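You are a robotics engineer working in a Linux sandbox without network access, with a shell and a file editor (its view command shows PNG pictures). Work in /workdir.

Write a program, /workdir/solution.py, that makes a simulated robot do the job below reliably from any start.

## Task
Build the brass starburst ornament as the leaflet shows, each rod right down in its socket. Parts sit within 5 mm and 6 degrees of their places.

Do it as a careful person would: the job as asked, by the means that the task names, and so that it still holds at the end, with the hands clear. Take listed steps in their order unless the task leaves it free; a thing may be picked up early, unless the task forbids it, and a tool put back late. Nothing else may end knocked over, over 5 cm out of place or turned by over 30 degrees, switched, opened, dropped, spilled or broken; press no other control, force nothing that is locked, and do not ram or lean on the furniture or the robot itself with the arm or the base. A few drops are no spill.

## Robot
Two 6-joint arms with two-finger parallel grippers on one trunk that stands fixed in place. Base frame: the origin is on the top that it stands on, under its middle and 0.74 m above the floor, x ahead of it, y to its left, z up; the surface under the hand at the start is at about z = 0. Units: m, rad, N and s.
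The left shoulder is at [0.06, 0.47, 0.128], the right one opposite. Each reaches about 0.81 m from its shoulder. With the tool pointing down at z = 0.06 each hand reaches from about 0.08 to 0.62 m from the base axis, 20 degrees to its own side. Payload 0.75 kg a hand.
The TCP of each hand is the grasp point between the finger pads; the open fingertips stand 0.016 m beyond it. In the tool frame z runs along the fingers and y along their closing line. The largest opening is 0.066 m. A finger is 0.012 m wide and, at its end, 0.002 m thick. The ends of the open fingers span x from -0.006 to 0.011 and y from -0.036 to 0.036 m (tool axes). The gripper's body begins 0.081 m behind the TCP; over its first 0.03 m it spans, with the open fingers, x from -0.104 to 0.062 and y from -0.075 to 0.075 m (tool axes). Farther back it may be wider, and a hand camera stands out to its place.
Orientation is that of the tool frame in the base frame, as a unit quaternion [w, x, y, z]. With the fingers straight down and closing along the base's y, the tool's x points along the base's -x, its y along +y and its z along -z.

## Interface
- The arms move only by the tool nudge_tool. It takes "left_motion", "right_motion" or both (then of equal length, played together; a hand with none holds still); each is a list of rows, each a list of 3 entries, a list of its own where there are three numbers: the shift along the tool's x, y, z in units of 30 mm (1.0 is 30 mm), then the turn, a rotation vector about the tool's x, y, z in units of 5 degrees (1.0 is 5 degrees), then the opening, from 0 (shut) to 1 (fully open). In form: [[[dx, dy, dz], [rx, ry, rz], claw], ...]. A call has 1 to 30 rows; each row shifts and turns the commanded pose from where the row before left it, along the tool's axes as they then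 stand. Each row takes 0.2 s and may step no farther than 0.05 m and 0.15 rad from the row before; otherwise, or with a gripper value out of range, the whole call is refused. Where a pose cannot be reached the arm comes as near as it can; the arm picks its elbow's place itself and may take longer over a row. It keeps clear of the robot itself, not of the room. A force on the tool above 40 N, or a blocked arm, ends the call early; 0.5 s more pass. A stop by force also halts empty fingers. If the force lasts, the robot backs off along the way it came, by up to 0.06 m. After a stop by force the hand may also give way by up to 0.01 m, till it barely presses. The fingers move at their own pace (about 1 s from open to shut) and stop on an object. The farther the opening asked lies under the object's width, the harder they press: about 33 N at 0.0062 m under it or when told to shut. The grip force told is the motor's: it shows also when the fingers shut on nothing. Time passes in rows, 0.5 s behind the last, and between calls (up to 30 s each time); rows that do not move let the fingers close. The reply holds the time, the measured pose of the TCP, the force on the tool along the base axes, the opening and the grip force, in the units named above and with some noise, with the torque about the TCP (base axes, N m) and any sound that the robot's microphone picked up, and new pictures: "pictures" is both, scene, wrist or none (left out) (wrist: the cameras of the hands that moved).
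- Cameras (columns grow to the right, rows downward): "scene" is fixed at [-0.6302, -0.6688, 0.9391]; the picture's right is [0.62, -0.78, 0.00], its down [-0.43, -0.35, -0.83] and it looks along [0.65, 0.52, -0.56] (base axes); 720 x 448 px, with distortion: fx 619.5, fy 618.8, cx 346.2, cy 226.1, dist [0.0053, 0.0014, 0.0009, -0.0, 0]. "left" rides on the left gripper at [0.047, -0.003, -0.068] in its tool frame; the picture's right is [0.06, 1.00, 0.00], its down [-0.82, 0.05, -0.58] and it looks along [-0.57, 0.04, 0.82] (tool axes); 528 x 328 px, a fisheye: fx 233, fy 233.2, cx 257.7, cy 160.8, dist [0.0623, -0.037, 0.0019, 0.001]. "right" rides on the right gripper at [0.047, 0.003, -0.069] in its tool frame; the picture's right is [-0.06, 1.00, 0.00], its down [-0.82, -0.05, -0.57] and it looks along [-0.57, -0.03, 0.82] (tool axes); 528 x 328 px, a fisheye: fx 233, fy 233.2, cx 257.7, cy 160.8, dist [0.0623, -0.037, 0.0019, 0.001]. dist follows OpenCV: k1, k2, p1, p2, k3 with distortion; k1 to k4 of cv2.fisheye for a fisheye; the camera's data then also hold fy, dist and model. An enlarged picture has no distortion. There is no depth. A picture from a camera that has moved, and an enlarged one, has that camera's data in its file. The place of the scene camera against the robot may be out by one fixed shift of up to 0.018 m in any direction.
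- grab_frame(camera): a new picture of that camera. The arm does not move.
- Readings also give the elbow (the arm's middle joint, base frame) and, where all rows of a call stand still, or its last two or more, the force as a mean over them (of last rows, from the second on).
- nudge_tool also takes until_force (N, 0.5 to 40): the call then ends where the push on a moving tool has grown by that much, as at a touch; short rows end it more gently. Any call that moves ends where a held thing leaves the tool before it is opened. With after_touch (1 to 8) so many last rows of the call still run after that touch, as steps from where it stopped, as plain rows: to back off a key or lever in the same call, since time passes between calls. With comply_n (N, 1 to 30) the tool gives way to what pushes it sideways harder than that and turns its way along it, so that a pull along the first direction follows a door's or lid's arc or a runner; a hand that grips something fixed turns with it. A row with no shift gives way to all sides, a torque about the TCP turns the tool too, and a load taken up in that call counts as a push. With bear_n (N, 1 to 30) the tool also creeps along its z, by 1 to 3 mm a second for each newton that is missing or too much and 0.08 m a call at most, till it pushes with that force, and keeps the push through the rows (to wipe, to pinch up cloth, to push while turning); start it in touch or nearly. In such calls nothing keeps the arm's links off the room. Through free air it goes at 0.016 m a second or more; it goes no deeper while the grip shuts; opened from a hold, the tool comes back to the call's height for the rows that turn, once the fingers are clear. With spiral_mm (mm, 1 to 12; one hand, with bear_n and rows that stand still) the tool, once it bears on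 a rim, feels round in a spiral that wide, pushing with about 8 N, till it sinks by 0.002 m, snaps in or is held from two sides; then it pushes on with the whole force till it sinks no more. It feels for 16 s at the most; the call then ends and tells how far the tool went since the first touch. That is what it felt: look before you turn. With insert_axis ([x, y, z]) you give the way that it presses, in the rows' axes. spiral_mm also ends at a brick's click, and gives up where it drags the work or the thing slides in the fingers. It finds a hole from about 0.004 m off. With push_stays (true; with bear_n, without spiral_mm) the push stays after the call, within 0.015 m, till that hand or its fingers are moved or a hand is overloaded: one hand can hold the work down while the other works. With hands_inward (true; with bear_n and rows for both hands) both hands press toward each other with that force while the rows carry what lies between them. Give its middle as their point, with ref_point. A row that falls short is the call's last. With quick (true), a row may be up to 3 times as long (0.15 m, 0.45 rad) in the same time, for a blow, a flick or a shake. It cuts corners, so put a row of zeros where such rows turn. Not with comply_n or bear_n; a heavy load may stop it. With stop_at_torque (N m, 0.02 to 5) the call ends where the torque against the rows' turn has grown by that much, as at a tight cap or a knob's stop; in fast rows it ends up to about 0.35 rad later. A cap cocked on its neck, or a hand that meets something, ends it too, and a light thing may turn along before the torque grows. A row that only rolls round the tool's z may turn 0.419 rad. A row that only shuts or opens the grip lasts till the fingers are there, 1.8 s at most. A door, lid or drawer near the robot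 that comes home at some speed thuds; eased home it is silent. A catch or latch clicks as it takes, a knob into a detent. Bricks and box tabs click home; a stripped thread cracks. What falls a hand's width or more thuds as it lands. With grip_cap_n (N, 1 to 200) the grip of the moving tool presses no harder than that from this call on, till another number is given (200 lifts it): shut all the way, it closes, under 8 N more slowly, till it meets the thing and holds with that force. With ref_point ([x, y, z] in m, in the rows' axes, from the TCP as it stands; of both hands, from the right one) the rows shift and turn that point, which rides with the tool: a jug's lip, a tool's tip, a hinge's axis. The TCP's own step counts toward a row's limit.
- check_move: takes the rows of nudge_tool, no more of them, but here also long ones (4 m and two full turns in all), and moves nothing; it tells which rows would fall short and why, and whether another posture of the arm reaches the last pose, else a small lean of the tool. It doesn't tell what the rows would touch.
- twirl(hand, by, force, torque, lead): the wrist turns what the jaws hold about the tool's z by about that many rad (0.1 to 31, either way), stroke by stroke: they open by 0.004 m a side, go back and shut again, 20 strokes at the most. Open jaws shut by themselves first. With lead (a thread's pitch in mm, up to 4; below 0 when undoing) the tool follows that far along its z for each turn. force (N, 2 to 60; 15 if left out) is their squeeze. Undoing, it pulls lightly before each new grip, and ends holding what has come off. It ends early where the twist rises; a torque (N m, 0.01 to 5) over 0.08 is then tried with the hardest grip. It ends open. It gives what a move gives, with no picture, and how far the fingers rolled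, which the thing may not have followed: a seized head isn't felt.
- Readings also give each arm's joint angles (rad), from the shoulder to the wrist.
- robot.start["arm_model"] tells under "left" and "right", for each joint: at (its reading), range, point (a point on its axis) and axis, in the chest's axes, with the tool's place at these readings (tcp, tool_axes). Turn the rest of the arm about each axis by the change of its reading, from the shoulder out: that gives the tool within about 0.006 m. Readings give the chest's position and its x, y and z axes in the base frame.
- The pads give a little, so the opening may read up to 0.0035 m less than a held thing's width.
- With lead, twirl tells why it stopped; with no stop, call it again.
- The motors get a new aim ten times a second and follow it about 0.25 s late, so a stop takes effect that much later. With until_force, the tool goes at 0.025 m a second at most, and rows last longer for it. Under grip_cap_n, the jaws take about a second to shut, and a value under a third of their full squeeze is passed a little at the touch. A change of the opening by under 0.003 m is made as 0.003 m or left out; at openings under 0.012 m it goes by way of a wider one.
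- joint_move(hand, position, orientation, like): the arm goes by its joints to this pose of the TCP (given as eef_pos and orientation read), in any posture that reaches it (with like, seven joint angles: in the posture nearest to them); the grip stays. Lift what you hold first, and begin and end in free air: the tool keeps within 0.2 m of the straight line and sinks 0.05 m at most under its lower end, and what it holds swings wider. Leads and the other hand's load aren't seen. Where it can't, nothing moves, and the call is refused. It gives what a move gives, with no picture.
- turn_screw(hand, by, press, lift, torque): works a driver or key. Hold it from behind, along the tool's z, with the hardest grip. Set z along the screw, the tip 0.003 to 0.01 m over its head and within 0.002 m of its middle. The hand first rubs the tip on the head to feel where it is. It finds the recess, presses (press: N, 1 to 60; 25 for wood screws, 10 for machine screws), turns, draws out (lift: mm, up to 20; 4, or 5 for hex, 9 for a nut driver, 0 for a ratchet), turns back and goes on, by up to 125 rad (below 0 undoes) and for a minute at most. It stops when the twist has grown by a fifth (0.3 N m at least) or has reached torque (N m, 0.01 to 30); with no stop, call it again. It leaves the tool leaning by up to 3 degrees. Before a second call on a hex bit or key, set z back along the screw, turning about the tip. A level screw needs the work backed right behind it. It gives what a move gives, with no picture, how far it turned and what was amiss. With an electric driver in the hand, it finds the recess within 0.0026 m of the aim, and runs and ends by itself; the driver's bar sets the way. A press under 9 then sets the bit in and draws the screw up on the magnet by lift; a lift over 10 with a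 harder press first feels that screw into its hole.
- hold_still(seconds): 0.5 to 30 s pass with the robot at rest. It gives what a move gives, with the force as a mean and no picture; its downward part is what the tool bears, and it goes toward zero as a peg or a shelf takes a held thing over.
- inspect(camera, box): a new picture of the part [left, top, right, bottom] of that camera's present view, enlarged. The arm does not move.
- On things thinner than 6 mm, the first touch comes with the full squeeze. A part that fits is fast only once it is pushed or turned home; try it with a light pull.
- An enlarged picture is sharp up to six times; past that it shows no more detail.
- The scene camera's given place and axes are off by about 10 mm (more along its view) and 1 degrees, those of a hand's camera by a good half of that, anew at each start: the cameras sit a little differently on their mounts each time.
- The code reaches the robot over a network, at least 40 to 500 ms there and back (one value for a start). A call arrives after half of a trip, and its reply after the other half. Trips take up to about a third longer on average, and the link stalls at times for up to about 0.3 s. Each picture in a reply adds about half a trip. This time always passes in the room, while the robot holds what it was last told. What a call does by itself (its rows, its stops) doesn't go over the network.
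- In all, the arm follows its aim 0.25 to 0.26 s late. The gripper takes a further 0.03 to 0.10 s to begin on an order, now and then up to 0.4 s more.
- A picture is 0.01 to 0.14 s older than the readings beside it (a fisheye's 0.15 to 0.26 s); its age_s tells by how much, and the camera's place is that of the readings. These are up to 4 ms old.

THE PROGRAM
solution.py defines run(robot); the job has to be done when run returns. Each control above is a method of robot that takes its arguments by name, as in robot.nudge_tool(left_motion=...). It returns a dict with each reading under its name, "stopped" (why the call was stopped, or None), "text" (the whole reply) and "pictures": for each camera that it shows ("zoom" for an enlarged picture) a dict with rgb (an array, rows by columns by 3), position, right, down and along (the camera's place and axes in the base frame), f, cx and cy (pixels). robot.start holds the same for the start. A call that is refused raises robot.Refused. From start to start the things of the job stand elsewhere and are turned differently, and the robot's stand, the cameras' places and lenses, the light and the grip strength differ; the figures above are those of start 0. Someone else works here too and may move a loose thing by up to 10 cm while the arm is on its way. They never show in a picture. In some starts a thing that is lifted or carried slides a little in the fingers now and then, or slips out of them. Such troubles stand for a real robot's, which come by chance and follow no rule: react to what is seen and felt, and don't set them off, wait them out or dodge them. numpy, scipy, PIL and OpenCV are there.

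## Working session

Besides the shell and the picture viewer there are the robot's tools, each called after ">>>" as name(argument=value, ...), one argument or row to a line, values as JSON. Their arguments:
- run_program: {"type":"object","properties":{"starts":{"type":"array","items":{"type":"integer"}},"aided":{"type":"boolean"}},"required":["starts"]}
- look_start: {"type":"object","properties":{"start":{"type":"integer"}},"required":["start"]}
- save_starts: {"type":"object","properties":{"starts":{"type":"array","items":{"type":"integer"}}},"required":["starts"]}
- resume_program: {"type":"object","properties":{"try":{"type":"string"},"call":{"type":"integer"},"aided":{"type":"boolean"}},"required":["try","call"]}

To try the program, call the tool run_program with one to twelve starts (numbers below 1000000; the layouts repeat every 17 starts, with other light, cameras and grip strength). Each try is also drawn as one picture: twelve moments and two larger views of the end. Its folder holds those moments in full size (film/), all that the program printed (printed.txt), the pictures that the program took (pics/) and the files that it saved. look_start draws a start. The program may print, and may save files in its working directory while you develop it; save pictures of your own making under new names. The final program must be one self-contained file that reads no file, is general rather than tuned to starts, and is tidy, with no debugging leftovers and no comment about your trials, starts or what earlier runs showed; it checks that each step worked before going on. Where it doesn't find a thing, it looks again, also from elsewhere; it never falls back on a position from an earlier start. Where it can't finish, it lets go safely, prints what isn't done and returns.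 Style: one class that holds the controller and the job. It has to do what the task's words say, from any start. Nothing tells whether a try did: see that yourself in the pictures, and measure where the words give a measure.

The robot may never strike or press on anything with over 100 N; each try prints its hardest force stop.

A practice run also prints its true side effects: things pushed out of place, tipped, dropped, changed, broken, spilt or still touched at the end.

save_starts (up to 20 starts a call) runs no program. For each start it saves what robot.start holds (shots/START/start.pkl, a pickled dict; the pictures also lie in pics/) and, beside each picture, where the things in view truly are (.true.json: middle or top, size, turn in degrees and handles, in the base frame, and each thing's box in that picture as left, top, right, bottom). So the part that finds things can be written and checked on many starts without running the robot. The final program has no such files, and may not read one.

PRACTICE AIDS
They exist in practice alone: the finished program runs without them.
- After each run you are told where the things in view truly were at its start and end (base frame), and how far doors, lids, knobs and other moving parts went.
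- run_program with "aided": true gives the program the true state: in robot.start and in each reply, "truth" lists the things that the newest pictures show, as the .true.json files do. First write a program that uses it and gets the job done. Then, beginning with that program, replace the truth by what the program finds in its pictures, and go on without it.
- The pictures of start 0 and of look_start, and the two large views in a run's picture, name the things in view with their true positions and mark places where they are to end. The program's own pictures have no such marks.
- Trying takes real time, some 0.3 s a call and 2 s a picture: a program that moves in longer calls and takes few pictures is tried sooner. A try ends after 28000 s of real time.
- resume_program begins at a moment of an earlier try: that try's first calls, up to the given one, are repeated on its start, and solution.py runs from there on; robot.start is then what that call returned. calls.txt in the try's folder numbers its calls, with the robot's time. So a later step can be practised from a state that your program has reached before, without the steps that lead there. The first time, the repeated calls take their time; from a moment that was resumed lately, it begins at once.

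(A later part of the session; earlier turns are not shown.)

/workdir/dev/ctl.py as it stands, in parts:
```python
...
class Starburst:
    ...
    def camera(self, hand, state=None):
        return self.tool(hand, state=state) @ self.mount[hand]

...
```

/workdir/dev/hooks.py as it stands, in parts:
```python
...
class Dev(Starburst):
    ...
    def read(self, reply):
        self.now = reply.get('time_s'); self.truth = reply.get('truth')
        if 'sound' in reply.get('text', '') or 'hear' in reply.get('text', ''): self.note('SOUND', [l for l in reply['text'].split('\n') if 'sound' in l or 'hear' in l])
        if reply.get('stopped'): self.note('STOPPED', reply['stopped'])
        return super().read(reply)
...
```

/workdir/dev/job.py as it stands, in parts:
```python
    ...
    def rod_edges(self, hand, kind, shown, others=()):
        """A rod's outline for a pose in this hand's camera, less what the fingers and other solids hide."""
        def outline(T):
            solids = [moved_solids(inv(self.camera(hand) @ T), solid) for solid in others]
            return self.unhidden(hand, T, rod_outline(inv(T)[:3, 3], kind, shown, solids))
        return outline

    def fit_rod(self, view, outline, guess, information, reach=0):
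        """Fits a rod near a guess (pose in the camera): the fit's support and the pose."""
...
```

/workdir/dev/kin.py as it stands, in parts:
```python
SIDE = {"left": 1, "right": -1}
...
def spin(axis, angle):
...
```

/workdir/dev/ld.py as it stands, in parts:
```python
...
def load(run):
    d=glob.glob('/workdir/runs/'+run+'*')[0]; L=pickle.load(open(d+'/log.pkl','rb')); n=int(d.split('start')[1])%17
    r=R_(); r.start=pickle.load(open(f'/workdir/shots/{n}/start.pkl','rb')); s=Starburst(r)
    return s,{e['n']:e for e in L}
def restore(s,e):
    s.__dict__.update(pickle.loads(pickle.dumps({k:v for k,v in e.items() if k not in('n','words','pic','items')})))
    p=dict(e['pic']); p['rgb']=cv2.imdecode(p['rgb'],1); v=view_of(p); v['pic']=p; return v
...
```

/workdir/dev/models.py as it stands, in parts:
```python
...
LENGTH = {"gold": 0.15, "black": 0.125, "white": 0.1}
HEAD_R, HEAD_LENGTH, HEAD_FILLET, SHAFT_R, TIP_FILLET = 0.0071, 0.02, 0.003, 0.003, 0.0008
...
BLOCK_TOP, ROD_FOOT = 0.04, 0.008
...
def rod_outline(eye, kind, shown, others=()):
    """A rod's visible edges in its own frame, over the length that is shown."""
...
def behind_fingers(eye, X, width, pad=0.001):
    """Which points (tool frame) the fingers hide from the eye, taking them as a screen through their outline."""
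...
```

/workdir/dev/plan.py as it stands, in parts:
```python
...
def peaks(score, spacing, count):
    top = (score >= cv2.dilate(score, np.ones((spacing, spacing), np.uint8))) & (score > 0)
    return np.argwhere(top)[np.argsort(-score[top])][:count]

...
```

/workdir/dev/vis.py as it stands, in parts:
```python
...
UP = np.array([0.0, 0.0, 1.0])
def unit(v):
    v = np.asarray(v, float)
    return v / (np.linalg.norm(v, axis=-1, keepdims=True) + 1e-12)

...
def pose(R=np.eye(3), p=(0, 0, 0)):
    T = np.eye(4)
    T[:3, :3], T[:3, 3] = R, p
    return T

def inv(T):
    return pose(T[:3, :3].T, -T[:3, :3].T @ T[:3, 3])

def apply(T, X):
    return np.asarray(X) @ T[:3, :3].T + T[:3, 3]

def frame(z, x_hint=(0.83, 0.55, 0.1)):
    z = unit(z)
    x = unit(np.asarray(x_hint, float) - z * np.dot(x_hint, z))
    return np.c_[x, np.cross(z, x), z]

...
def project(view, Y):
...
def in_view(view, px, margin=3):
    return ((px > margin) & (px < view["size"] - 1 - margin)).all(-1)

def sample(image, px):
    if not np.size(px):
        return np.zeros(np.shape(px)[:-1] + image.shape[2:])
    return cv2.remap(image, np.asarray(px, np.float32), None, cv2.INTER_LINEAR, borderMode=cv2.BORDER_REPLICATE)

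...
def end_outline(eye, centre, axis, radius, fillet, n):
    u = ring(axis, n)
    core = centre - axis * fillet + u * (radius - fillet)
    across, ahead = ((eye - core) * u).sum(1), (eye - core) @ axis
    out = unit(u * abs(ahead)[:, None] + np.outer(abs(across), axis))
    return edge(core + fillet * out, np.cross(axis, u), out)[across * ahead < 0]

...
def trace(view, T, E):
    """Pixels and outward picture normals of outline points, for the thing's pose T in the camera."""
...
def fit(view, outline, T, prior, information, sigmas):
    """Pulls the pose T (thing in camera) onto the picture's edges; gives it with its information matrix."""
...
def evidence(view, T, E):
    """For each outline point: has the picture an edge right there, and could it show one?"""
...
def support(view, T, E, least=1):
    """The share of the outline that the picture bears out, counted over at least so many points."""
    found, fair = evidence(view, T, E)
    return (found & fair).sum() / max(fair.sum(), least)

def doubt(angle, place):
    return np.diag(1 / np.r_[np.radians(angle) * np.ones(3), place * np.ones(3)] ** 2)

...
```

```bash
cd /workdir/dev; cat > t.py <<'EOF'
exec(open('/workdir/dev/ld.py').read())
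D=[]
for run in('011_start4','011_start6','011_start9','011_start11'):
    s,L=load(run)
    for n,e in L.items():
        w=e['words']
        if w[0]=='held' and w[2][3]>.85 and w[1]>.7 or w[0]=='pick' and w[1]>.75:
            v=restore(s,e); T=e['items'][0]
            if w[0]=='held':
                h=[h for h in SIDE if s.held[h]][0]; kind=s.held[h][1]; shown=LENGTH[kind]
            else:
                h=min(SIDE,key=lambda h:np.linalg.norm(s.camera(h)[:3,3]-v['pic']['position'])); 
                z=(s.camera(h)@T)[2,3]; kind=min(LENGTH,key=lambda k:abs(LENGTH[k]+ROD_FOOT-z)); shown=LENGTH[kind]-.032
            D.append((w[0],v,T,kind,shown,s.mount[h].copy(),s.width[h],s.camera(h)))
D=D[::3]
print(len(D))
def ev(p,verbose=False):
    global HEAD_R,HEAD_LENGTH,HEAD_FILLET,SHAFT_R
    HEAD_R,HEAD_LENGTH,HEAD_FILLET,SHAFT_R=p
    out=[]
    for tag,v,T0,kind,shown,M,w,C in D:
        def o(T):
            E=rod_outline(inv(T)[:3,3],kind,shown); return E[~behind_fingers(M[:3,3],apply(M@T,E[:,:3]),w)]
        T,_=fit(v,o,T0,T0,doubt(2,.003),(3,2.5,2,1.5,1.5))
        E=o(T); f,_=evidence(v,T,E); hd=E[:,2]<=HEAD_LENGTH
        out.append((tag=='held',LENGTH[kind],f[hd].mean(),f[~hd].mean(),(inv(T0)@T@[0,0,shown,1])[2]*1000-shown*1000,((C@T)[2,3]-LENGTH[kind]-ROD_FOOT)*1000))
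    o=np.array(out); H=o[:,0]>0
    print(np.array(p)*1000,'held head %.3f shaft %.3f'%tuple(o[H,2:4].mean(0)),'pick head %.3f shaft %.3f'%tuple(o[~H,2:4].mean(0)),'dz',np.array([o[H&(o[:,1]==l),4].mean() for l in(.15,.125,.1)]),'pickz',np.array([np.median(o[~H&(o[:,1]==l),5]) for l in(.125,.1)]))
for p in([7.1,20,3,3],[7.1,21,3,3],[7.1,22,3,3],[7.3,22,3,3],[7.3,22,3.5,2.9],[7.3,22,4,2.9],[7.2,21,3.5,2.9],[7.2,22,3.5,2.9],[7.2,22,3.5,3],[7.0,22,3.5,2.8],[7.0,21,3.5,2.8],[7.2,23,3.5,2.9],[7.4,22,3.5,3.0]): ev(np.array(p)/1000)
EOF
python3 t.py 2>&1 | grep -v Warn
```

```text
43
[ 7.1 20.   3.   3. ] held head 0.762 shaft 0.895 pick head 0.861 shaft 0.763 dz [-0.08  0.01  0.04] pickz [2.57 3.36]
[ 7.1 21.   3.   3. ] held head 0.761 shaft 0.931 pick head 0.830 shaft 0.822 dz [0.83 1.14 0.95] pickz [1.52 2.09]
[ 7.1 22.   3.   3. ] held head 0.647 shaft 0.957 pick head 0.625 shaft 0.856 dz [2.33 2.41 2.36] pickz [0.39 0.49]
[ 7.3 22.   3.   3. ] held head 0.709 shaft 0.965 pick head 0.706 shaft 0.839 dz [3.28 3.62 3.62] pickz [-0.95 -1.88]
[ 7.3 22.   3.5  2.9] held head 0.785 shaft 0.963 pick head 0.871 shaft 0.833 dz [1.84 2.24 2.3 ] pickz [ 0.21 -0.47]
[ 7.3 22.   4.   2.9] held head 0.797 shaft 0.968 pick head 0.878 shaft 0.843 dz [0.91 1.08 1.24] pickz [1.28 0.87]
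[ 7.2 21.   3.5  2.9] held head 0.776 shaft 0.965 pick head 0.869 shaft 0.842 dz [0.38 0.47 0.59] pickz [1.92 2.17]
[ 7.2 22.   3.5  2.9] held head 0.755 shaft 0.963 pick head 0.832 shaft 0.832 dz [1.3  1.57 1.63] pickz [0.78 0.88]
[ 7.2 22.   3.5  3. ] held head 0.742 shaft 0.953 pick head 0.824 shaft 0.850 dz [1.48 1.79 1.68] pickz [0.75 0.91]
[ 7.  22.   3.5  2.8] held head 0.697 shaft 0.951 pick head 0.737 shaft 0.831 dz [0.1  0.06 0.27] pickz [2.37 3.1 ]
[ 7.  21.   3.5  2.8] held head 0.787 shaft 0.965 pick head 0.865 shaft 0.845 dz [-0.96 -1.04 -0.87] pickz [3.36 4.49]
[ 7.2 23.   3.5  2.9] held head 0.639 shaft 0.953 pick head 0.605 shaft 0.827 dz [2.48 2.45 2.91] pickz [ 0.2 -0.4]
[ 7.4 22.   3.5  3. ] held head 0.793 shaft 0.965 pick head 0.884 shaft 0.837 dz [2.56 3.07 3.02] pickz [-0.4  -1.84]
```

```bash
cd /workdir/dev; sed -i 's/^HEAD_R, HEAD_LENGTH, HEAD_FILLET, SHAFT_R, TIP_FILLET = .*/HEAD_R, HEAD_LENGTH, HEAD_FILLET, SHAFT_R, TIP_FILLET = 0.0073, 0.022, 0.0037, 0.0029, 0.0008/' models.py
cat > t.py <<'EOF'
exec(open('/workdir/dev/ld.py').read())
def prof(view,T,length):
    E=end_outline(inv(T)[:3,3],UP*length,UP,SHAFT_R,TIP_FILLET,96)
    _,px,n=trace(view,T,E)
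    a,b=project(view,apply(T,np.outer([HEAD_LENGTH+.008,length],UP)))
    d=unit(b-a); use=n@d>0.6
    s=np.arange(-np.linalg.norm(b-a)*.8,60,.5)
    q=px[use][:,None]+s[None,:,None]*d
    g=(sample(view['gx'],q)*d[0]+sample(view['gy'],q)*d[1]).mean(0)
    l=g.mean(1); return s,np.hypot(l,2*np.linalg.norm(g-l[:,None],axis=1))
import matplotlib; matplotlib.use('Agg'); import matplotlib.pyplot as plt
D=[]
for run in('011_start4','011_start6','011_start9','011_start11'):
    s,L=load(run)
    for n,e in L.items():
        w=e['words']
        if w[0]=='held':
            v=restore(s,e); T=e['items'][0]; h=[h for h in SIDE if s.held[h]][0]; kind=s.held[h][1]
            x,p=prof(v,T,LENGTH[kind]); tip=p[abs(x)<=2].max(); inner=p[x<-5].max()
            D.append((run,n,tip,inner,p[x>5].max(),w[1],w[2][3],np.degrees(np.arcsin((s.mount[h]@T)[0,2]))))
for d in sorted(D,key=lambda d:d[2]/d[3])[:30]: print(d[0],d[1],np.array(d[2:]))
print(len(D),np.percentile([d[2] for d in D],[5,25,50]),np.percentile([d[3] for d in D],[50,75,95]))
EOF
python3 t.py 2>&1 | grep -v Warn
```

```text
Traceback (most recent call last):
  File "/workdir/dev/t.py", line 11, in <module>
    import matplotlib; matplotlib.use('Agg'); import matplotlib.pyplot as plt
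    ^^^^^^^^^^^^^^^^^
ModuleNotFoundError: No module named 'matplotlib'
```

```bash
cd /workdir/dev; sed -i '/matplotlib/d' t.py; python3 t.py 2>&1 | grep -v Warn
```

```text
011_start4 128 [ 0.07  0.12  0.12  0.62  0.26 25.1 ]
011_start6 62 [ 0.12  0.2   0.71  0.52  0.4  21.91]
011_start6 63 [ 0.12  0.19  0.75  0.54  0.5  21.67]
011_start4 102 [ 0.11  0.14  2.36  0.68  0.21 28.81]
011_start9 76 [ 0.05  0.06  1.57  0.68  0.35 22.98]
011_start6 19 [ 0.1   0.12  2.49  0.63  0.26 -0.19]
011_start4 88 [ 0.15  0.14  0.53  0.58  0.58 26.49]
011_start4 126 [ 0.13  0.11  0.17  0.7   0.42 23.5 ]
011_start9 86 [0.12 0.09 0.94 0.6  0.4  4.69]
011_start6 81 [4.75 3.06 0.11 0.71 1.   2.97]
011_start6 83 [0.25 0.15 0.12 0.63 0.89 1.47]
011_start4 27 [ 0.24  0.1   0.1   0.79  1.   11.74]
011_start6 54 [ 0.44  0.15  0.12  0.74  0.84 -0.49]
011_start11 19 [0.71 0.17 0.16 0.61 0.7  5.15]
011_start11 41 [ 0.88  0.19  1.03  0.65  0.95 15.59]
011_start4 113 [ 0.7   0.14  0.09  0.61  0.9  36.19]
011_start6 75 [1.07 0.21 0.28 0.74 0.79 5.68]
011_start9 98 [ 0.65  0.12  0.05  0.85  1.   -0.77]
011_start11 27 [0.98 0.18 0.13 0.73 1.   2.41]
011_start4 125 [ 0.84  0.15  0.1   0.58  0.84 36.03]
011_start9 70 [ 0.61  0.1   0.94  0.72  0.9  -0.78]
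011_start6 107 [ 1.03  0.17  1.67  0.76  0.89 -0.94]
011_start11 51 [ 1.1   0.18  0.1   0.68  1.   -0.21]
011_start9 106 [0.74 0.12 0.42 0.72 1.   5.61]
011_start4 79 [ 1.04  0.15  0.09  0.69  0.89 36.05]
011_start4 117 [ 0.95  0.14  0.08  0.65  0.89 36.09]
011_start4 109 [ 1.01  0.15  0.13  0.56  0.89 36.07]
011_start4 121 [ 0.82  0.11  0.08  0.61  0.95 36.  ]
011_start6 67 [ 1.23  0.16  0.12  0.74  1.   28.74]
011_start4 87 [ 0.87  0.11  0.1   0.5   0.84 36.06]
102 [0.12 0.99 1.52] [0.12 0.14 0.18]
```

```bash
cd /workdir/dev; cat >> models.py <<'EOF'

def swung(grip, angles):
    """A rod's poses in the tool after it has swung about its head, between the pads."""
    pivot = apply(grip, UP * HEAD_LENGTH / 2)
    T = np.tile(pose(p=pivot), np.shape(angles) + (1, 1))
    T[..., :3, :3] = spin(1, angles)
    return T @ pose(p=-pivot) @ pose(frame(grip[:3, 2], [1, 0, 0]), grip[:3, 3])

def find_tip(view, mount, grip, length):
    """Scans outward along a held rod's image for its first clear cross edge: how clear it is, and the grip it means."""
    grips = swung(grip, np.radians(np.arange(-16, 75, 0.05)) - np.arcsin(grip[0, 2]))
    w = np.linspace(-0.9, 0.9, 21)
    arc = np.stack([SHAFT_R * np.cos(w), SHAFT_R * np.sin(w), np.full(21, length - 0.0003), np.ones(21)])
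    px = project(view, np.swapaxes(inv(mount) @ grips @ arc, 1, 2)[..., :3])
    d = np.float32(unit(np.gradient(px, axis=0)))
    g = (sample(view["gx"], px) * d[..., :1] + sample(view["gy"], px) * d[..., 1:]).mean(1)
    light = g.mean(1)
    strength = np.hypot(light, 2 * np.linalg.norm(g - light[:, None], axis=1)) * in_view(view, px).all(1)
    clearness = strength[40:] / (np.maximum.accumulate(strength)[20:-20] + 0.05)
    best = 40 + np.argmax(np.minimum(clearness, 2.5) + 0.001 * strength[40:])
    best += np.argmax(strength[best:best + 12])
    return clearness.max(), grips[best]
EOF
cat > t.py <<'EOF'
exec(open('/workdir/dev/ld.py').read())
def held(s,hand,view,before,kind):
    mount,length=s.mount[hand],LENGTH[kind]
    whole=s.rod_edges(hand,kind,length)
    def near(T):
        E=whole(T); return E[E[:,2]<length*0.6]
    _,T=s.fit_rod(view,near,inv(mount)@before,doubt(2,.002),0)
    if _<.7:
        _,T=max((_,T),s.fit_rod(view,near,inv(mount)@before,doubt(2,.002),40),key=lambda f:f[0])
    clear,grip=find_tip(view,mount,mount@T,length)
    T=inv(mount)@grip
    T,_=fit(view,whole,T,T,doubt(1,.0015),(3,2,1.5,1.5))
    clear,g2=find_tip(view,mount,mount@T,length)
    grip=mount@T
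    return clear,support(view,T,near(T)),grip,np.degrees(np.arcsin(g2[0,2])-np.arcsin(grip[0,2]))
for run in sys.argv[1:]:
    s,L=load(run); print(run)
    for n,e in L.items():
        w=e['words']
        if w[0] in('held','confirm') and n<110:
            v=restore(s,e); h=[h for h in SIDE if s.held[h]][0]; before,kind=s.held[h]
            before=before@pose(p=[0,0,.001])
            c,sup,g,d=held(s,h,v,before,kind); old=s.mount[h]@e['items'][0]
            print(n,w[0][0],kind[0],'%.1f %.2f'%(c,sup),apply(g,UP*.011)*1000,np.degrees(np.arcsin(g[:2,2])),'d %.2f old %.1f'%(d,np.degrees(np.arcsin(old[0,2]))))
EOF
python3 t.py 011_start6 011_start4 2>&1 | grep -v Warn
```

```text
011_start6
17 h g 7.2 0.92 [1.16 0.04 6.66] [6.09 0.02] d -0.04 old 5.4
19 h g 9.2 0.70 [1.13 0.06 6.71] [5.99 0.04] d 0.01 old -0.2
21 c g 3.8 0.43 [ 1.71 -0.11  4.31] [-11.63   1.16] d 17.72 old -0.2
23 h g 3.1 0.83 [ 1.19 -0.07  6.27] [4.54 0.82] d -16.94 old 3.9
25 c g 3.4 0.65 [ 1.26 -0.01  6.18] [4.6  0.82] d -0.00 old 3.9
29 h b 17.1 0.86 [0.93 0.09 9.09] [7.1  0.43] d -0.05 old 6.1
31 h b 3.8 0.53 [ 0.61 -0.01 10.21] [7.13 0.47] d -0.03 old 6.2
33 c b 3.3 0.63 [-0.53  0.13 13.01] [10.36  0.09] d -0.06 old 6.2
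35 h b 3.6 0.62 [ 0.49  0.14 11.41] [6.48 0.28] d -0.03 old 5.5
37 c b 3.8 0.57 [-0.15  0.02 12.44] [9.76 0.19] d 0.49 old 5.5
44 h b 27.4 0.74 [1.17 0.03 5.97] [ 0.15 -0.33] d -0.05 old -0.6
46 h b 6.1 0.65 [1.13 0.03 6.01] [ 0.03 -0.36] d -0.03 old -0.7
48 c b 3.3 0.27 [ 3.51 -0.03  2.46] [-12.8    0.63] d 12.85 old -0.7
52 h b 7.0 0.61 [1.   0.12 7.57] [ 0.52 -0.07] d -0.02 old -0.3
54 h b 2.6 0.75 [1.65 0.03 6.32] [ 0.25 -0.04] d -0.00 old -0.5
56 c b 2.2 0.52 [ 4.11 -0.15  2.8 ] [-7.51 -0.37] d 6.86 old -0.5
60 h b 4.1 0.84 [ 1.14 -0.02  9.52] [28.11 -0.14] d 2.89 old 26.5
62 h b 1.2 0.38 [2.38 0.17 7.14] [-10.73  -0.57] d 0.38 old 21.9
63 h b 1.4 0.29 [1.96 0.2  7.79] [-10.84  -0.47] d 0.24 old 21.7
65 c b 4.0 0.69 [1.34 0.13 9.32] [30.4   0.09] d -12.95 old 21.7
67 h b 2.7 0.34 [2.76 0.28 7.71] [-14.05  -0.03] d 0.15 old 28.7
69 c b 3.6 0.34 [2.02 0.33 8.14] [-11.64  -0.64] d 0.39 old 28.7
73 h b 4.8 0.72 [ 2.18 -0.01  6.04] [6.61 0.19] d -0.01 old 5.8
75 h b 2.0 0.24 [3.39 0.81 3.6 ] [-13.1   -0.45] d 0.05 old 5.7
77 c b 3.5 0.31 [3.22 0.31 3.97] [-0.83  0.39] d -0.52 old 5.7
81 h b 7.1 0.71 [1.44 0.05 6.37] [2.26 0.04] d -0.06 old 3.0
83 h b 1.6 0.77 [1.36 0.08 6.35] [ 2.21 -0.14] d -0.06 old 1.5
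85 c b 2.4 0.79 [1.68 0.09 5.75] [ 2.19 -0.02] d -9.99 old 1.5
89 h w 11.5 0.90 [2.07 0.19 8.75] [19.5  -0.25] d -0.05 old 18.0
91 h w 4.3 0.96 [2.16 0.12 8.73] [19.46 -0.29] d -0.06 old 17.9
93 c w 2.7 0.42 [2.48 0.19 8.03] [-14.02  -1.  ] d 0.02 old 17.9
97 h w 17.8 0.88 [1.42 0.17 7.  ] [ 0.27 -0.27] d -0.07 old -0.6
99 h w 2.8 0.78 [1.99 0.18 6.6 ] [ 0.65 -0.21] d -0.05 old -0.2
101 c w 5.6 0.88 [2.04 0.17 6.56] [ 0.73 -0.27] d -0.08 old -0.2
105 h w 7.0 0.93 [2.12 0.19 7.21] [-0.12 -0.81] d -0.08 old -0.9
107 h w 3.7 0.83 [1.97 0.23 7.41] [-0.13 -0.77] d -0.02 old -0.9
109 c w 4.9 0.85 [2.02 0.2  7.34] [-0.16 -0.79] d -0.04 old -0.9
011_start4
17 h g 18.0 0.91 [2.25 0.08 6.14] [ 6.09 -0.21] d 0.01 old 5.4
19 h g 14.6 0.92 [2.13 0.06 6.44] [ 6.   -0.18] d 0.00 old 5.4
21 c g 3.6 0.74 [1.51 0.03 7.22] [ 8.63 -0.14] d 0.07 old 5.4
25 h b 8.9 0.91 [0.55 0.14 7.48] [13.01  0.37] d 0.24 old 11.8
27 h b 1.6 0.83 [0.79 0.02 6.84] [12.9   0.54] d -0.10 old 11.7
29 c b 4.3 0.85 [0.35 0.08 7.43] [15.94  0.68] d -0.19 old 11.7
33 h b 19.5 0.81 [2.5  0.07 6.41] [0.44 0.15] d -0.04 old -0.2
35 h b 8.5 0.92 [2.54 0.03 6.39] [0.34 0.14] d -0.04 old -0.4
37 c b 9.8 0.79 [2.42 0.06 6.56] [1.15 0.19] d -0.10 old -0.4
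41 h b 17.6 0.70 [1.91 0.1  7.8 ] [ 0.11 -0.16] d -0.01 old -0.6
43 h b 9.5 0.86 [2.02 0.08 7.54] [ 0.01 -0.09] d -0.01 old -0.7
45 c b 9.8 0.70 [1.86 0.09 7.79] [ 0.89 -0.1 ] d 0.01 old -0.7
49 h b 12.6 0.92 [ 1.8  -0.03  9.28] [21.24  0.29] d 0.01 old 19.9
51 h b 8.2 0.76 [ 2.04 -0.19  8.9 ] [21.14  0.29] d -0.04 old 19.9
53 c b 5.4 0.78 [ 1.86 -0.15  9.22] [21.27  0.34] d -0.07 old 19.9
57 h b 9.0 0.76 [ 1.77 -0.01  7.59] [12.31 -0.33] d 0.04 old 11.3
59 h b 8.8 0.71 [2.06 0.05 7.09] [12.21 -0.42] d -0.06 old 11.3
61 c b 2.5 0.60 [2.16 0.12 6.9 ] [12.17 -0.32] d -0.22 old 11.3
65 h b 14.5 0.81 [ 1.4  -0.    7.79] [0.02 0.23] d -0.02 old -0.7
67 h b 6.1 0.74 [ 1.65 -0.04  7.37] [-0.16  0.19] d 0.01 old -0.8
69 c b 7.5 0.66 [ 1.64 -0.    7.24] [-0.02  0.13] d -0.08 old -0.8
71 h b 5.9 0.69 [ 1.5  -0.07  7.51] [-0.09  0.06] d -0.01 old -0.8
73 c b 6.1 0.81 [ 1.64 -0.    7.27] [-0.01 -0.07] d -0.09 old -0.8
77 h w 10.7 0.95 [ 1.11 -0.02  8.34] [38.78  0.1 ] d -0.08 old 36.1
79 h w 4.7 0.85 [1.23 0.02 8.23] [38.74  0.17] d -0.09 old 36.1
81 c w 1.7 0.86 [ 1.23 -0.1   8.26] [38.84  0.19] d 1.01 old 36.1
83 h w 10.1 0.90 [ 1.18 -0.01  8.28] [38.79  0.07] d -0.09 old 36.1
85 c w 2.4 0.84 [ 1.25 -0.05  8.22] [38.75  0.11] d 0.15 old 36.1
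87 h w 4.3 0.79 [1.21 0.   8.24] [38.73  0.19] d -0.03 old 36.1
88 h w 4.1 0.78 [ 1.2  -0.01  8.25] [38.74  0.17] d -0.09 old 26.5
90 h w 11.5 0.95 [1.11 0.03 8.28] [38.83  0.  ] d -0.08 old 36.2
92 c w 3.3 0.82 [ 1.3  -0.04  8.1 ] [38.69  0.04] d 0.01 old 36.2
94 h w 10.9 0.93 [ 1.13 -0.01  8.29] [38.74  0.07] d -0.09 old 36.0
96 c w 4.7 0.89 [ 1.25 -0.04  8.19] [38.65  0.02] d -0.10 old 36.0
98 h w 11.4 0.77 [1.16 0.08 8.29] [38.79  0.09] d -0.04 old 36.1
100 c w 3.5 0.87 [ 1.18 -0.07  8.2 ] [38.68  0.05] d -0.13 old 36.1
102 h w 9.9 0.92 [ 1.11 -0.02  8.28] [38.78  0.07] d -0.03 old 28.8
104 h w 12.2 0.94 [ 1.14 -0.02  8.22] [38.67  0.02] d -0.07 old 36.1
106 c w 2.1 0.85 [ 1.02 -0.06  8.36] [38.84  0.14] d 0.76 old 36.1
108 h w 4.6 0.86 [ 1.02 -0.01  8.38] [38.77  0.17] d -0.07 old 36.1
109 h w 4.8 0.84 [1.03 0.01 8.36] [38.74  0.16] d -0.04 old 36.1
```

```bash
cd /workdir/dev; python3 - <<'EOF'
s=open('models.py').read()
i=s.index('def find_tip')
s=s[:i]+'''def likely_tips(view, mount, grip, length):
    """Scans along a held rod's image for cross edges that follow a smooth stretch: how clear each is, and its grip."""
    grips = swung(grip, np.radians(np.arange(-24, 75, 0.05)) - np.arcsin(grip[0, 2]))
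    w = np.linspace(-0.9, 0.9, 21)
    arc = np.stack([SHAFT_R * np.cos(w), SHAFT_R * np.sin(w), np.full(21, length - 0.0003), np.ones(21)])
    px = project(view, np.swapaxes(inv(mount) @ grips @ arc, 1, 2)[..., :3])
    d = np.float32(unit(np.gradient(px, axis=0)))
    g = (sample(view["gx"], px) * d[..., :1] + sample(view["gy"], px) * d[..., 1:]).mean(1)
    light = g.mean(1)
    strength = np.hypot(light, 2 * np.linalg.norm(g - light[:, None], axis=1)) * in_view(view, px).all(1)
    behind = np.lib.stride_tricks.sliding_window_view(strength[:-21], 120).max(1)
    clearness = strength[140:] / (behind + 0.05)
    return [(clearness[i], grips[140 + i]) for i, _ in peaks(np.float32(clearness[:, None] - 1), 21, 4)]
'''
open('models.py','w').write(s)
EOF
cat > t.py <<'EOF'
exec(open('/workdir/dev/ld.py').read())
def held(s,hand,view,before,kind):
    mount,length=s.mount[hand],LENGTH[kind]
    whole=s.rod_edges(hand,kind,length)
    def head(T):
        E=whole(T); return E[E[:,2]<=HEAD_LENGTH]
    def near(T):
        E=whole(T); return E[E[:,2]<length*0.6]
    _,T=s.fit_rod(view,near,inv(mount)@before,doubt(2,.002),0)
    R=[]
    for clear,grip in likely_tips(view,mount,mount@T,length):
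        T=inv(mount)@grip
        T,_=fit(view,whole,T,T,doubt(1,.0015),(3,2,1.5,1.5,1.5))
        sup=support(view,T,head(T))
        R.append((sup+.4*min(clear/3,1),clear,sup,mount@T))
    return sorted(R,key=lambda r:-r[0])
for run in sys.argv[1:]:
    s,L=load(run); print(run)
    for n,e in L.items():
        w=e['words']
        if w[0] in('held','confirm') and n<110:
            v=restore(s,e); h=[h for h in SIDE if s.held[h]][0]; before,kind=s.held[h]
            before=before@pose(p=[0,0,.001])
            R=held(s,h,v,before,kind); old=s.mount[h]@e['items'][0]
            if not R: print(n,'none'); continue
            sc,c,sup,g=R[0]
            print(n,w[0][0],kind[0],'%.1f %.2f'%(c,sup),apply(g,UP*.011)*1000,np.degrees(np.arcsin(g[:2,2])),'old %.1f'%(np.degrees(np.arcsin(old[0,2]))),'| next',*['%.2f@%.0f'%(sc-r[0],np.degrees(np.arcsin(r[3][0,2]))) for r in R[1:2]])
EOF
python3 t.py 011_start6 011_start9 011_start11 2>&1 | grep -v Warn
```

```text
011_start6
17 h g 11.4 0.88 [1.16 0.04 6.65] [6.09 0.02] old 5.4 | next 0.49@20
19 h g 11.0 0.93 [1.14 0.06 6.7 ] [5.98 0.03] old -0.2 | next 0.56@15
21 c g 12.0 0.79 [ 1.24 -0.03  6.32] [6.02 0.21] old -0.2 | next 0.28@0
23 h g 8.3 0.73 [ 1.2  -0.07  6.25] [4.53 0.82] old 3.9 | next 0.41@-11
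25 c g 3.9 0.80 [ 1.27 -0.01  6.17] [4.59 0.82] old 3.9 | next 0.20@3
29 h b 18.6 0.78 [0.93 0.08 9.09] [7.1  0.43] old 6.1 | next 0.09@9
31 h b 2.0 0.57 [-1.42 -0.14 13.21] [16.49  0.13] old 6.2 | next 0.00@7
33 c b 2.5 0.50 [ 0.43  0.16 11.59] [6.53 0.32] old 6.2 | next 0.02@7
35 h b 4.5 0.52 [ 0.47  0.16 11.44] [6.49 0.27] old 5.5 | next 0.18@25
37 c b 2.7 0.48 [ 0.43  0.17 11.58] [6.52 0.31] old 5.5 | next 0.07@10
44 h b 24.3 0.60 [1.18 0.03 5.94] [ 0.14 -0.33] old -0.6 | next 0.22@12
46 h b 10.0 0.72 [1.13 0.03 6.01] [ 0.03 -0.36] old -0.7 | next
48 c b 4.0 0.77 [1.16 0.08 5.98] [ 0.16 -0.37] old -0.7 | next 0.12@-1
52 h b 14.3 0.43 [1.45 0.08 6.7 ] [ 0.38 -0.06] old -0.3 | next 0.19@-9
54 h b 2.6 0.61 [1.65 0.03 6.31] [ 0.25 -0.04] old -0.5 | next 0.26@-5
56 c b 1.6 0.62 [1.74 0.04 6.08] [ 0.3  -0.01] old -0.5 | next 0.06@0
60 h b 5.5 0.73 [ 1.15 -0.03  9.51] [28.1  -0.14] old 26.5 | next 0.17@31
62 h b 2.2 0.76 [1.34 0.01 9.2 ] [27.77 -0.52] old 21.9 | next 0.05@9
63 h b 2.3 0.79 [ 1.32 -0.02  9.27] [27.83 -0.5 ] old 21.7 | next 0.07@9
65 c b 4.1 0.62 [1.32 0.11 9.34] [30.41  0.15] old 21.7 | next 0.10@28
67 h b 2.7 0.85 [ 1.78 -0.    8.35] [30.3   0.46] old 28.7 | next 0.46@-5
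69 c b 1.6 0.77 [ 1.23 -0.01  9.24] [30.61  0.59] old 28.7 | next 0.02@27
73 h b 9.6 0.58 [ 2.19 -0.01  6.02] [6.61 0.19] old 5.8 | next 0.26@-1
75 h b 2.9 0.75 [ 2.27 -0.01  5.87] [6.52 0.12] old 5.7 | next
77 c b 3.0 0.62 [2.41 0.12 5.54] [6.56 0.06] old 5.7 | next 0.04@13
81 h b 10.0 0.54 [1.44 0.05 6.36] [2.25 0.04] old 3.0 | next 0.20@-7
83 h b 1.8 0.69 [1.35 0.07 6.37] [ 2.21 -0.13] old 1.5 | next 0.27@-10
85 c b 2.6 0.71 [1.68 0.09 5.74] [ 2.19 -0.02] old 1.5 | next 0.16@4
89 h w 10.6 0.86 [2.07 0.19 8.75] [19.5  -0.25] old 18.0 | next 0.18@24
91 h w 7.8 0.97 [2.16 0.12 8.73] [19.46 -0.29] old 17.9 | next 0.54@41
93 c w 3.9 0.97 [2.03 0.12 8.91] [19.74 -0.39] old 17.9 | next 0.24@21
97 h w 18.5 0.83 [1.42 0.17 7.  ] [ 0.27 -0.27] old -0.6 | next 0.30@14
99 h w 10.4 0.82 [2.   0.18 6.59] [ 0.65 -0.21] old -0.2 | next
101 c w 8.1 0.89 [2.04 0.17 6.55] [ 0.73 -0.27] old -0.2 | next
105 h w 17.3 0.90 [2.12 0.19 7.21] [-0.12 -0.81] old -0.9 | next 0.41@3
107 h w 4.1 0.84 [1.97 0.23 7.41] [-0.13 -0.78] old -0.9 | next 0.02@8
109 c w 5.0 0.86 [2.02 0.2  7.34] [-0.16 -0.8 ] old -0.9 | next 0.35@-11
011_start9
17 h g 15.1 0.88 [ 2.11 -0.06  6.97] [11.91  0.53] old 11.1 | next
19 h g 14.1 0.81 [ 2.08 -0.02  6.98] [11.83  0.58] old 11.1 | next
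21 c g 3.8 0.81 [2.04 0.   6.99] [12.72  0.51] old 11.1 | next 0.01@13
28 h b 17.5 0.67 [1.27 0.08 8.14] [-0.01  0.11] old -0.8 | next 0.14@11
30 h b 11.0 0.84 [1.67 0.01 7.5 ] [-0.21  0.19] old -0.9 | next 0.56@13
32 c b 1.4 0.88 [ 2.35 -0.01  6.42] [-2.09  0.4 ] old -0.9 | next 0.06@0
36 h b 27.3 0.59 [ 1.42 -0.01  5.93] [-0.03  0.6 ] old -0.8 | next 0.19@2
38 h b 9.3 0.77 [ 1.59 -0.03  5.65] [-0.17  0.58] old -0.9 | next 0.31@16
40 c b 4.1 0.76 [ 1.58 -0.03  5.61] [0.37 0.55] old -0.9 | next 0.42@-8
44 h b 18.5 0.62 [ 1.4  -0.    8.49] [0.13 0.15] old -0.6 | next 0.15@12
46 h b 11.3 0.72 [ 1.76 -0.01  7.76] [-0.04  0.12] old -0.7 | next 0.46@13
48 c b 7.3 0.83 [ 1.66 -0.02  7.9 ] [0.05 0.19] old -0.7 | next 0.28@1
52 h b 7.7 0.90 [ 1.44 -0.02  6.87] [18.78  0.42] old 17.4 | next 0.18@22
54 h b 15.2 0.90 [1.54 0.03 6.75] [18.73  0.25] old 17.4 | next 0.32@32
56 c b 3.8 0.88 [1.47 0.04 6.84] [18.81  0.22] old 17.4 | next 0.28@26
60 h b 19.8 0.74 [1.29 0.08 7.52] [ 0.05 -0.62] old -0.7 | next 0.23@3
62 h b 6.7 0.80 [1.33 0.08 7.47] [ 0.   -0.64] old -0.8 | next 0.49@16
64 c b 5.5 0.80 [1.58 0.15 7.  ] [-0.   -0.56] old -0.8 | next 0.42@-6
68 h b 25.7 0.90 [0.51 0.01 7.6 ] [0.05 0.23] old -0.7 | next 0.25@1
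70 h b 5.1 0.81 [0.57 0.04 7.49] [-0.03  0.13] old -0.8 | next 0.29@2
72 c b 17.5 0.82 [0.75 0.05 7.18] [-0.02  0.1 ] old -0.8 | next
76 h w 12.5 0.93 [0.43 0.05 8.65] [29.91 -0.15] old 23.0 | next 0.29@37
78 h w 17.2 0.87 [0.8  0.01 8.38] [29.64 -0.03] old 27.4 | next
80 c w 12.3 1.00 [0.58 0.   8.73] [29.83  0.02] old 27.4 | next 0.62@-5
84 h w 10.8 0.93 [1.37 0.05 8.95] [13.48  0.17] old 12.2 | next 0.32@17
86 h w 6.7 0.90 [1.17 0.02 9.51] [13.47  0.09] old 4.7 | next 0.27@30
88 c w 3.4 0.96 [1.44 0.04 9.22] [13.39  0.15] old 4.7 | next 0.16@17
90 h w 6.8 0.99 [1.52 0.04 9.05] [13.34  0.08] old 11.9 | next
92 c w 2.7 0.87 [0.95 0.03 9.84] [15.11  0.15] old 11.9 | next 0.02@14
96 h w 22.0 1.00 [2.29 0.03 7.57] [0.08 0.16] old -0.8 | next 0.40@3
98 h w 4.6 0.91 [2.29 0.08 7.59] [0.06 0.11] old -0.8 | next
100 c w 10.1 0.94 [2.34 0.04 7.52] [0.03 0.04] old -0.8 | next
104 h w 13.4 0.99 [ 0.47 -0.04  7.7 ] [6.56 0.46] old 5.4 | next 0.24@10
106 h w 5.5 0.96 [ 0.38 -0.01  7.84] [6.62 0.49] old 5.6 | next 0.52@21
108 c w 5.0 0.97 [ 0.43 -0.02  7.81] [6.62 0.48] old 5.6 | next 0.22@11
011_start11
17 h g 8.2 0.73 [2.36 0.09 5.18] [ 5.89 -0.58] old 5.2 | next
19 h g 4.4 0.66 [2.62 0.04 4.53] [ 5.75 -0.38] old 5.2 | next 0.39@19
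21 c g 1.7 0.68 [2.41 0.04 4.97] [ 6.35 -0.4 ] old 5.2 | next 0.06@9
25 h b 7.0 0.51 [1.09 0.16 5.22] [ 1.59 -0.69] old 0.9 | next
27 h b 4.9 0.68 [1.54 0.06 4.71] [3.18 0.08] old 2.4 | next
29 c b 4.8 0.68 [1.59 0.07 4.62] [3.27 0.06] old 2.4 | next 0.19@4
33 h b 12.2 0.59 [1.67 0.05 6.86] [-0.14  0.15] old -0.9 | next 0.32@2
35 h b 7.2 0.70 [1.7  0.06 6.7 ] [-0.24  0.13] old -1.0 | next
37 c b 3.7 0.59 [1.88 0.08 6.4 ] [-0.15  0.12] old -1.0 | next 0.03@8
41 h b 2.6 0.65 [-0.05  0.05  9.61] [16.81 -0.1 ] old 15.6 | next
43 h b 8.8 0.86 [-0.05  0.01  9.69] [16.74 -0.28] old 15.5 | next
45 c b 7.9 0.80 [-0.05  0.07  9.68] [16.84 -0.38] old 15.5 | next 0.28@13
49 h b 7.5 0.70 [1.13 0.01 8.07] [0.54 0.01] old -0.2 | next
51 h b 6.3 0.73 [1.26 0.07 7.96] [ 0.49 -0.13] old -0.2 | next 0.53@12
53 c b 3.0 0.67 [1.42 0.14 7.58] [ 0.45 -0.11] old -0.2 | next 0.22@-0
57 h b 7.1 0.78 [1.55 0.   7.19] [0.76 0.05] old 0.0 | next
59 h b 8.7 0.68 [1.75 0.06 6.91] [ 0.71 -0.06] old 0.0 | next
61 c b 3.6 0.68 [1.91 0.08 6.4 ] [ 0.67 -0.03] old 0.0 | next 0.33@7
```

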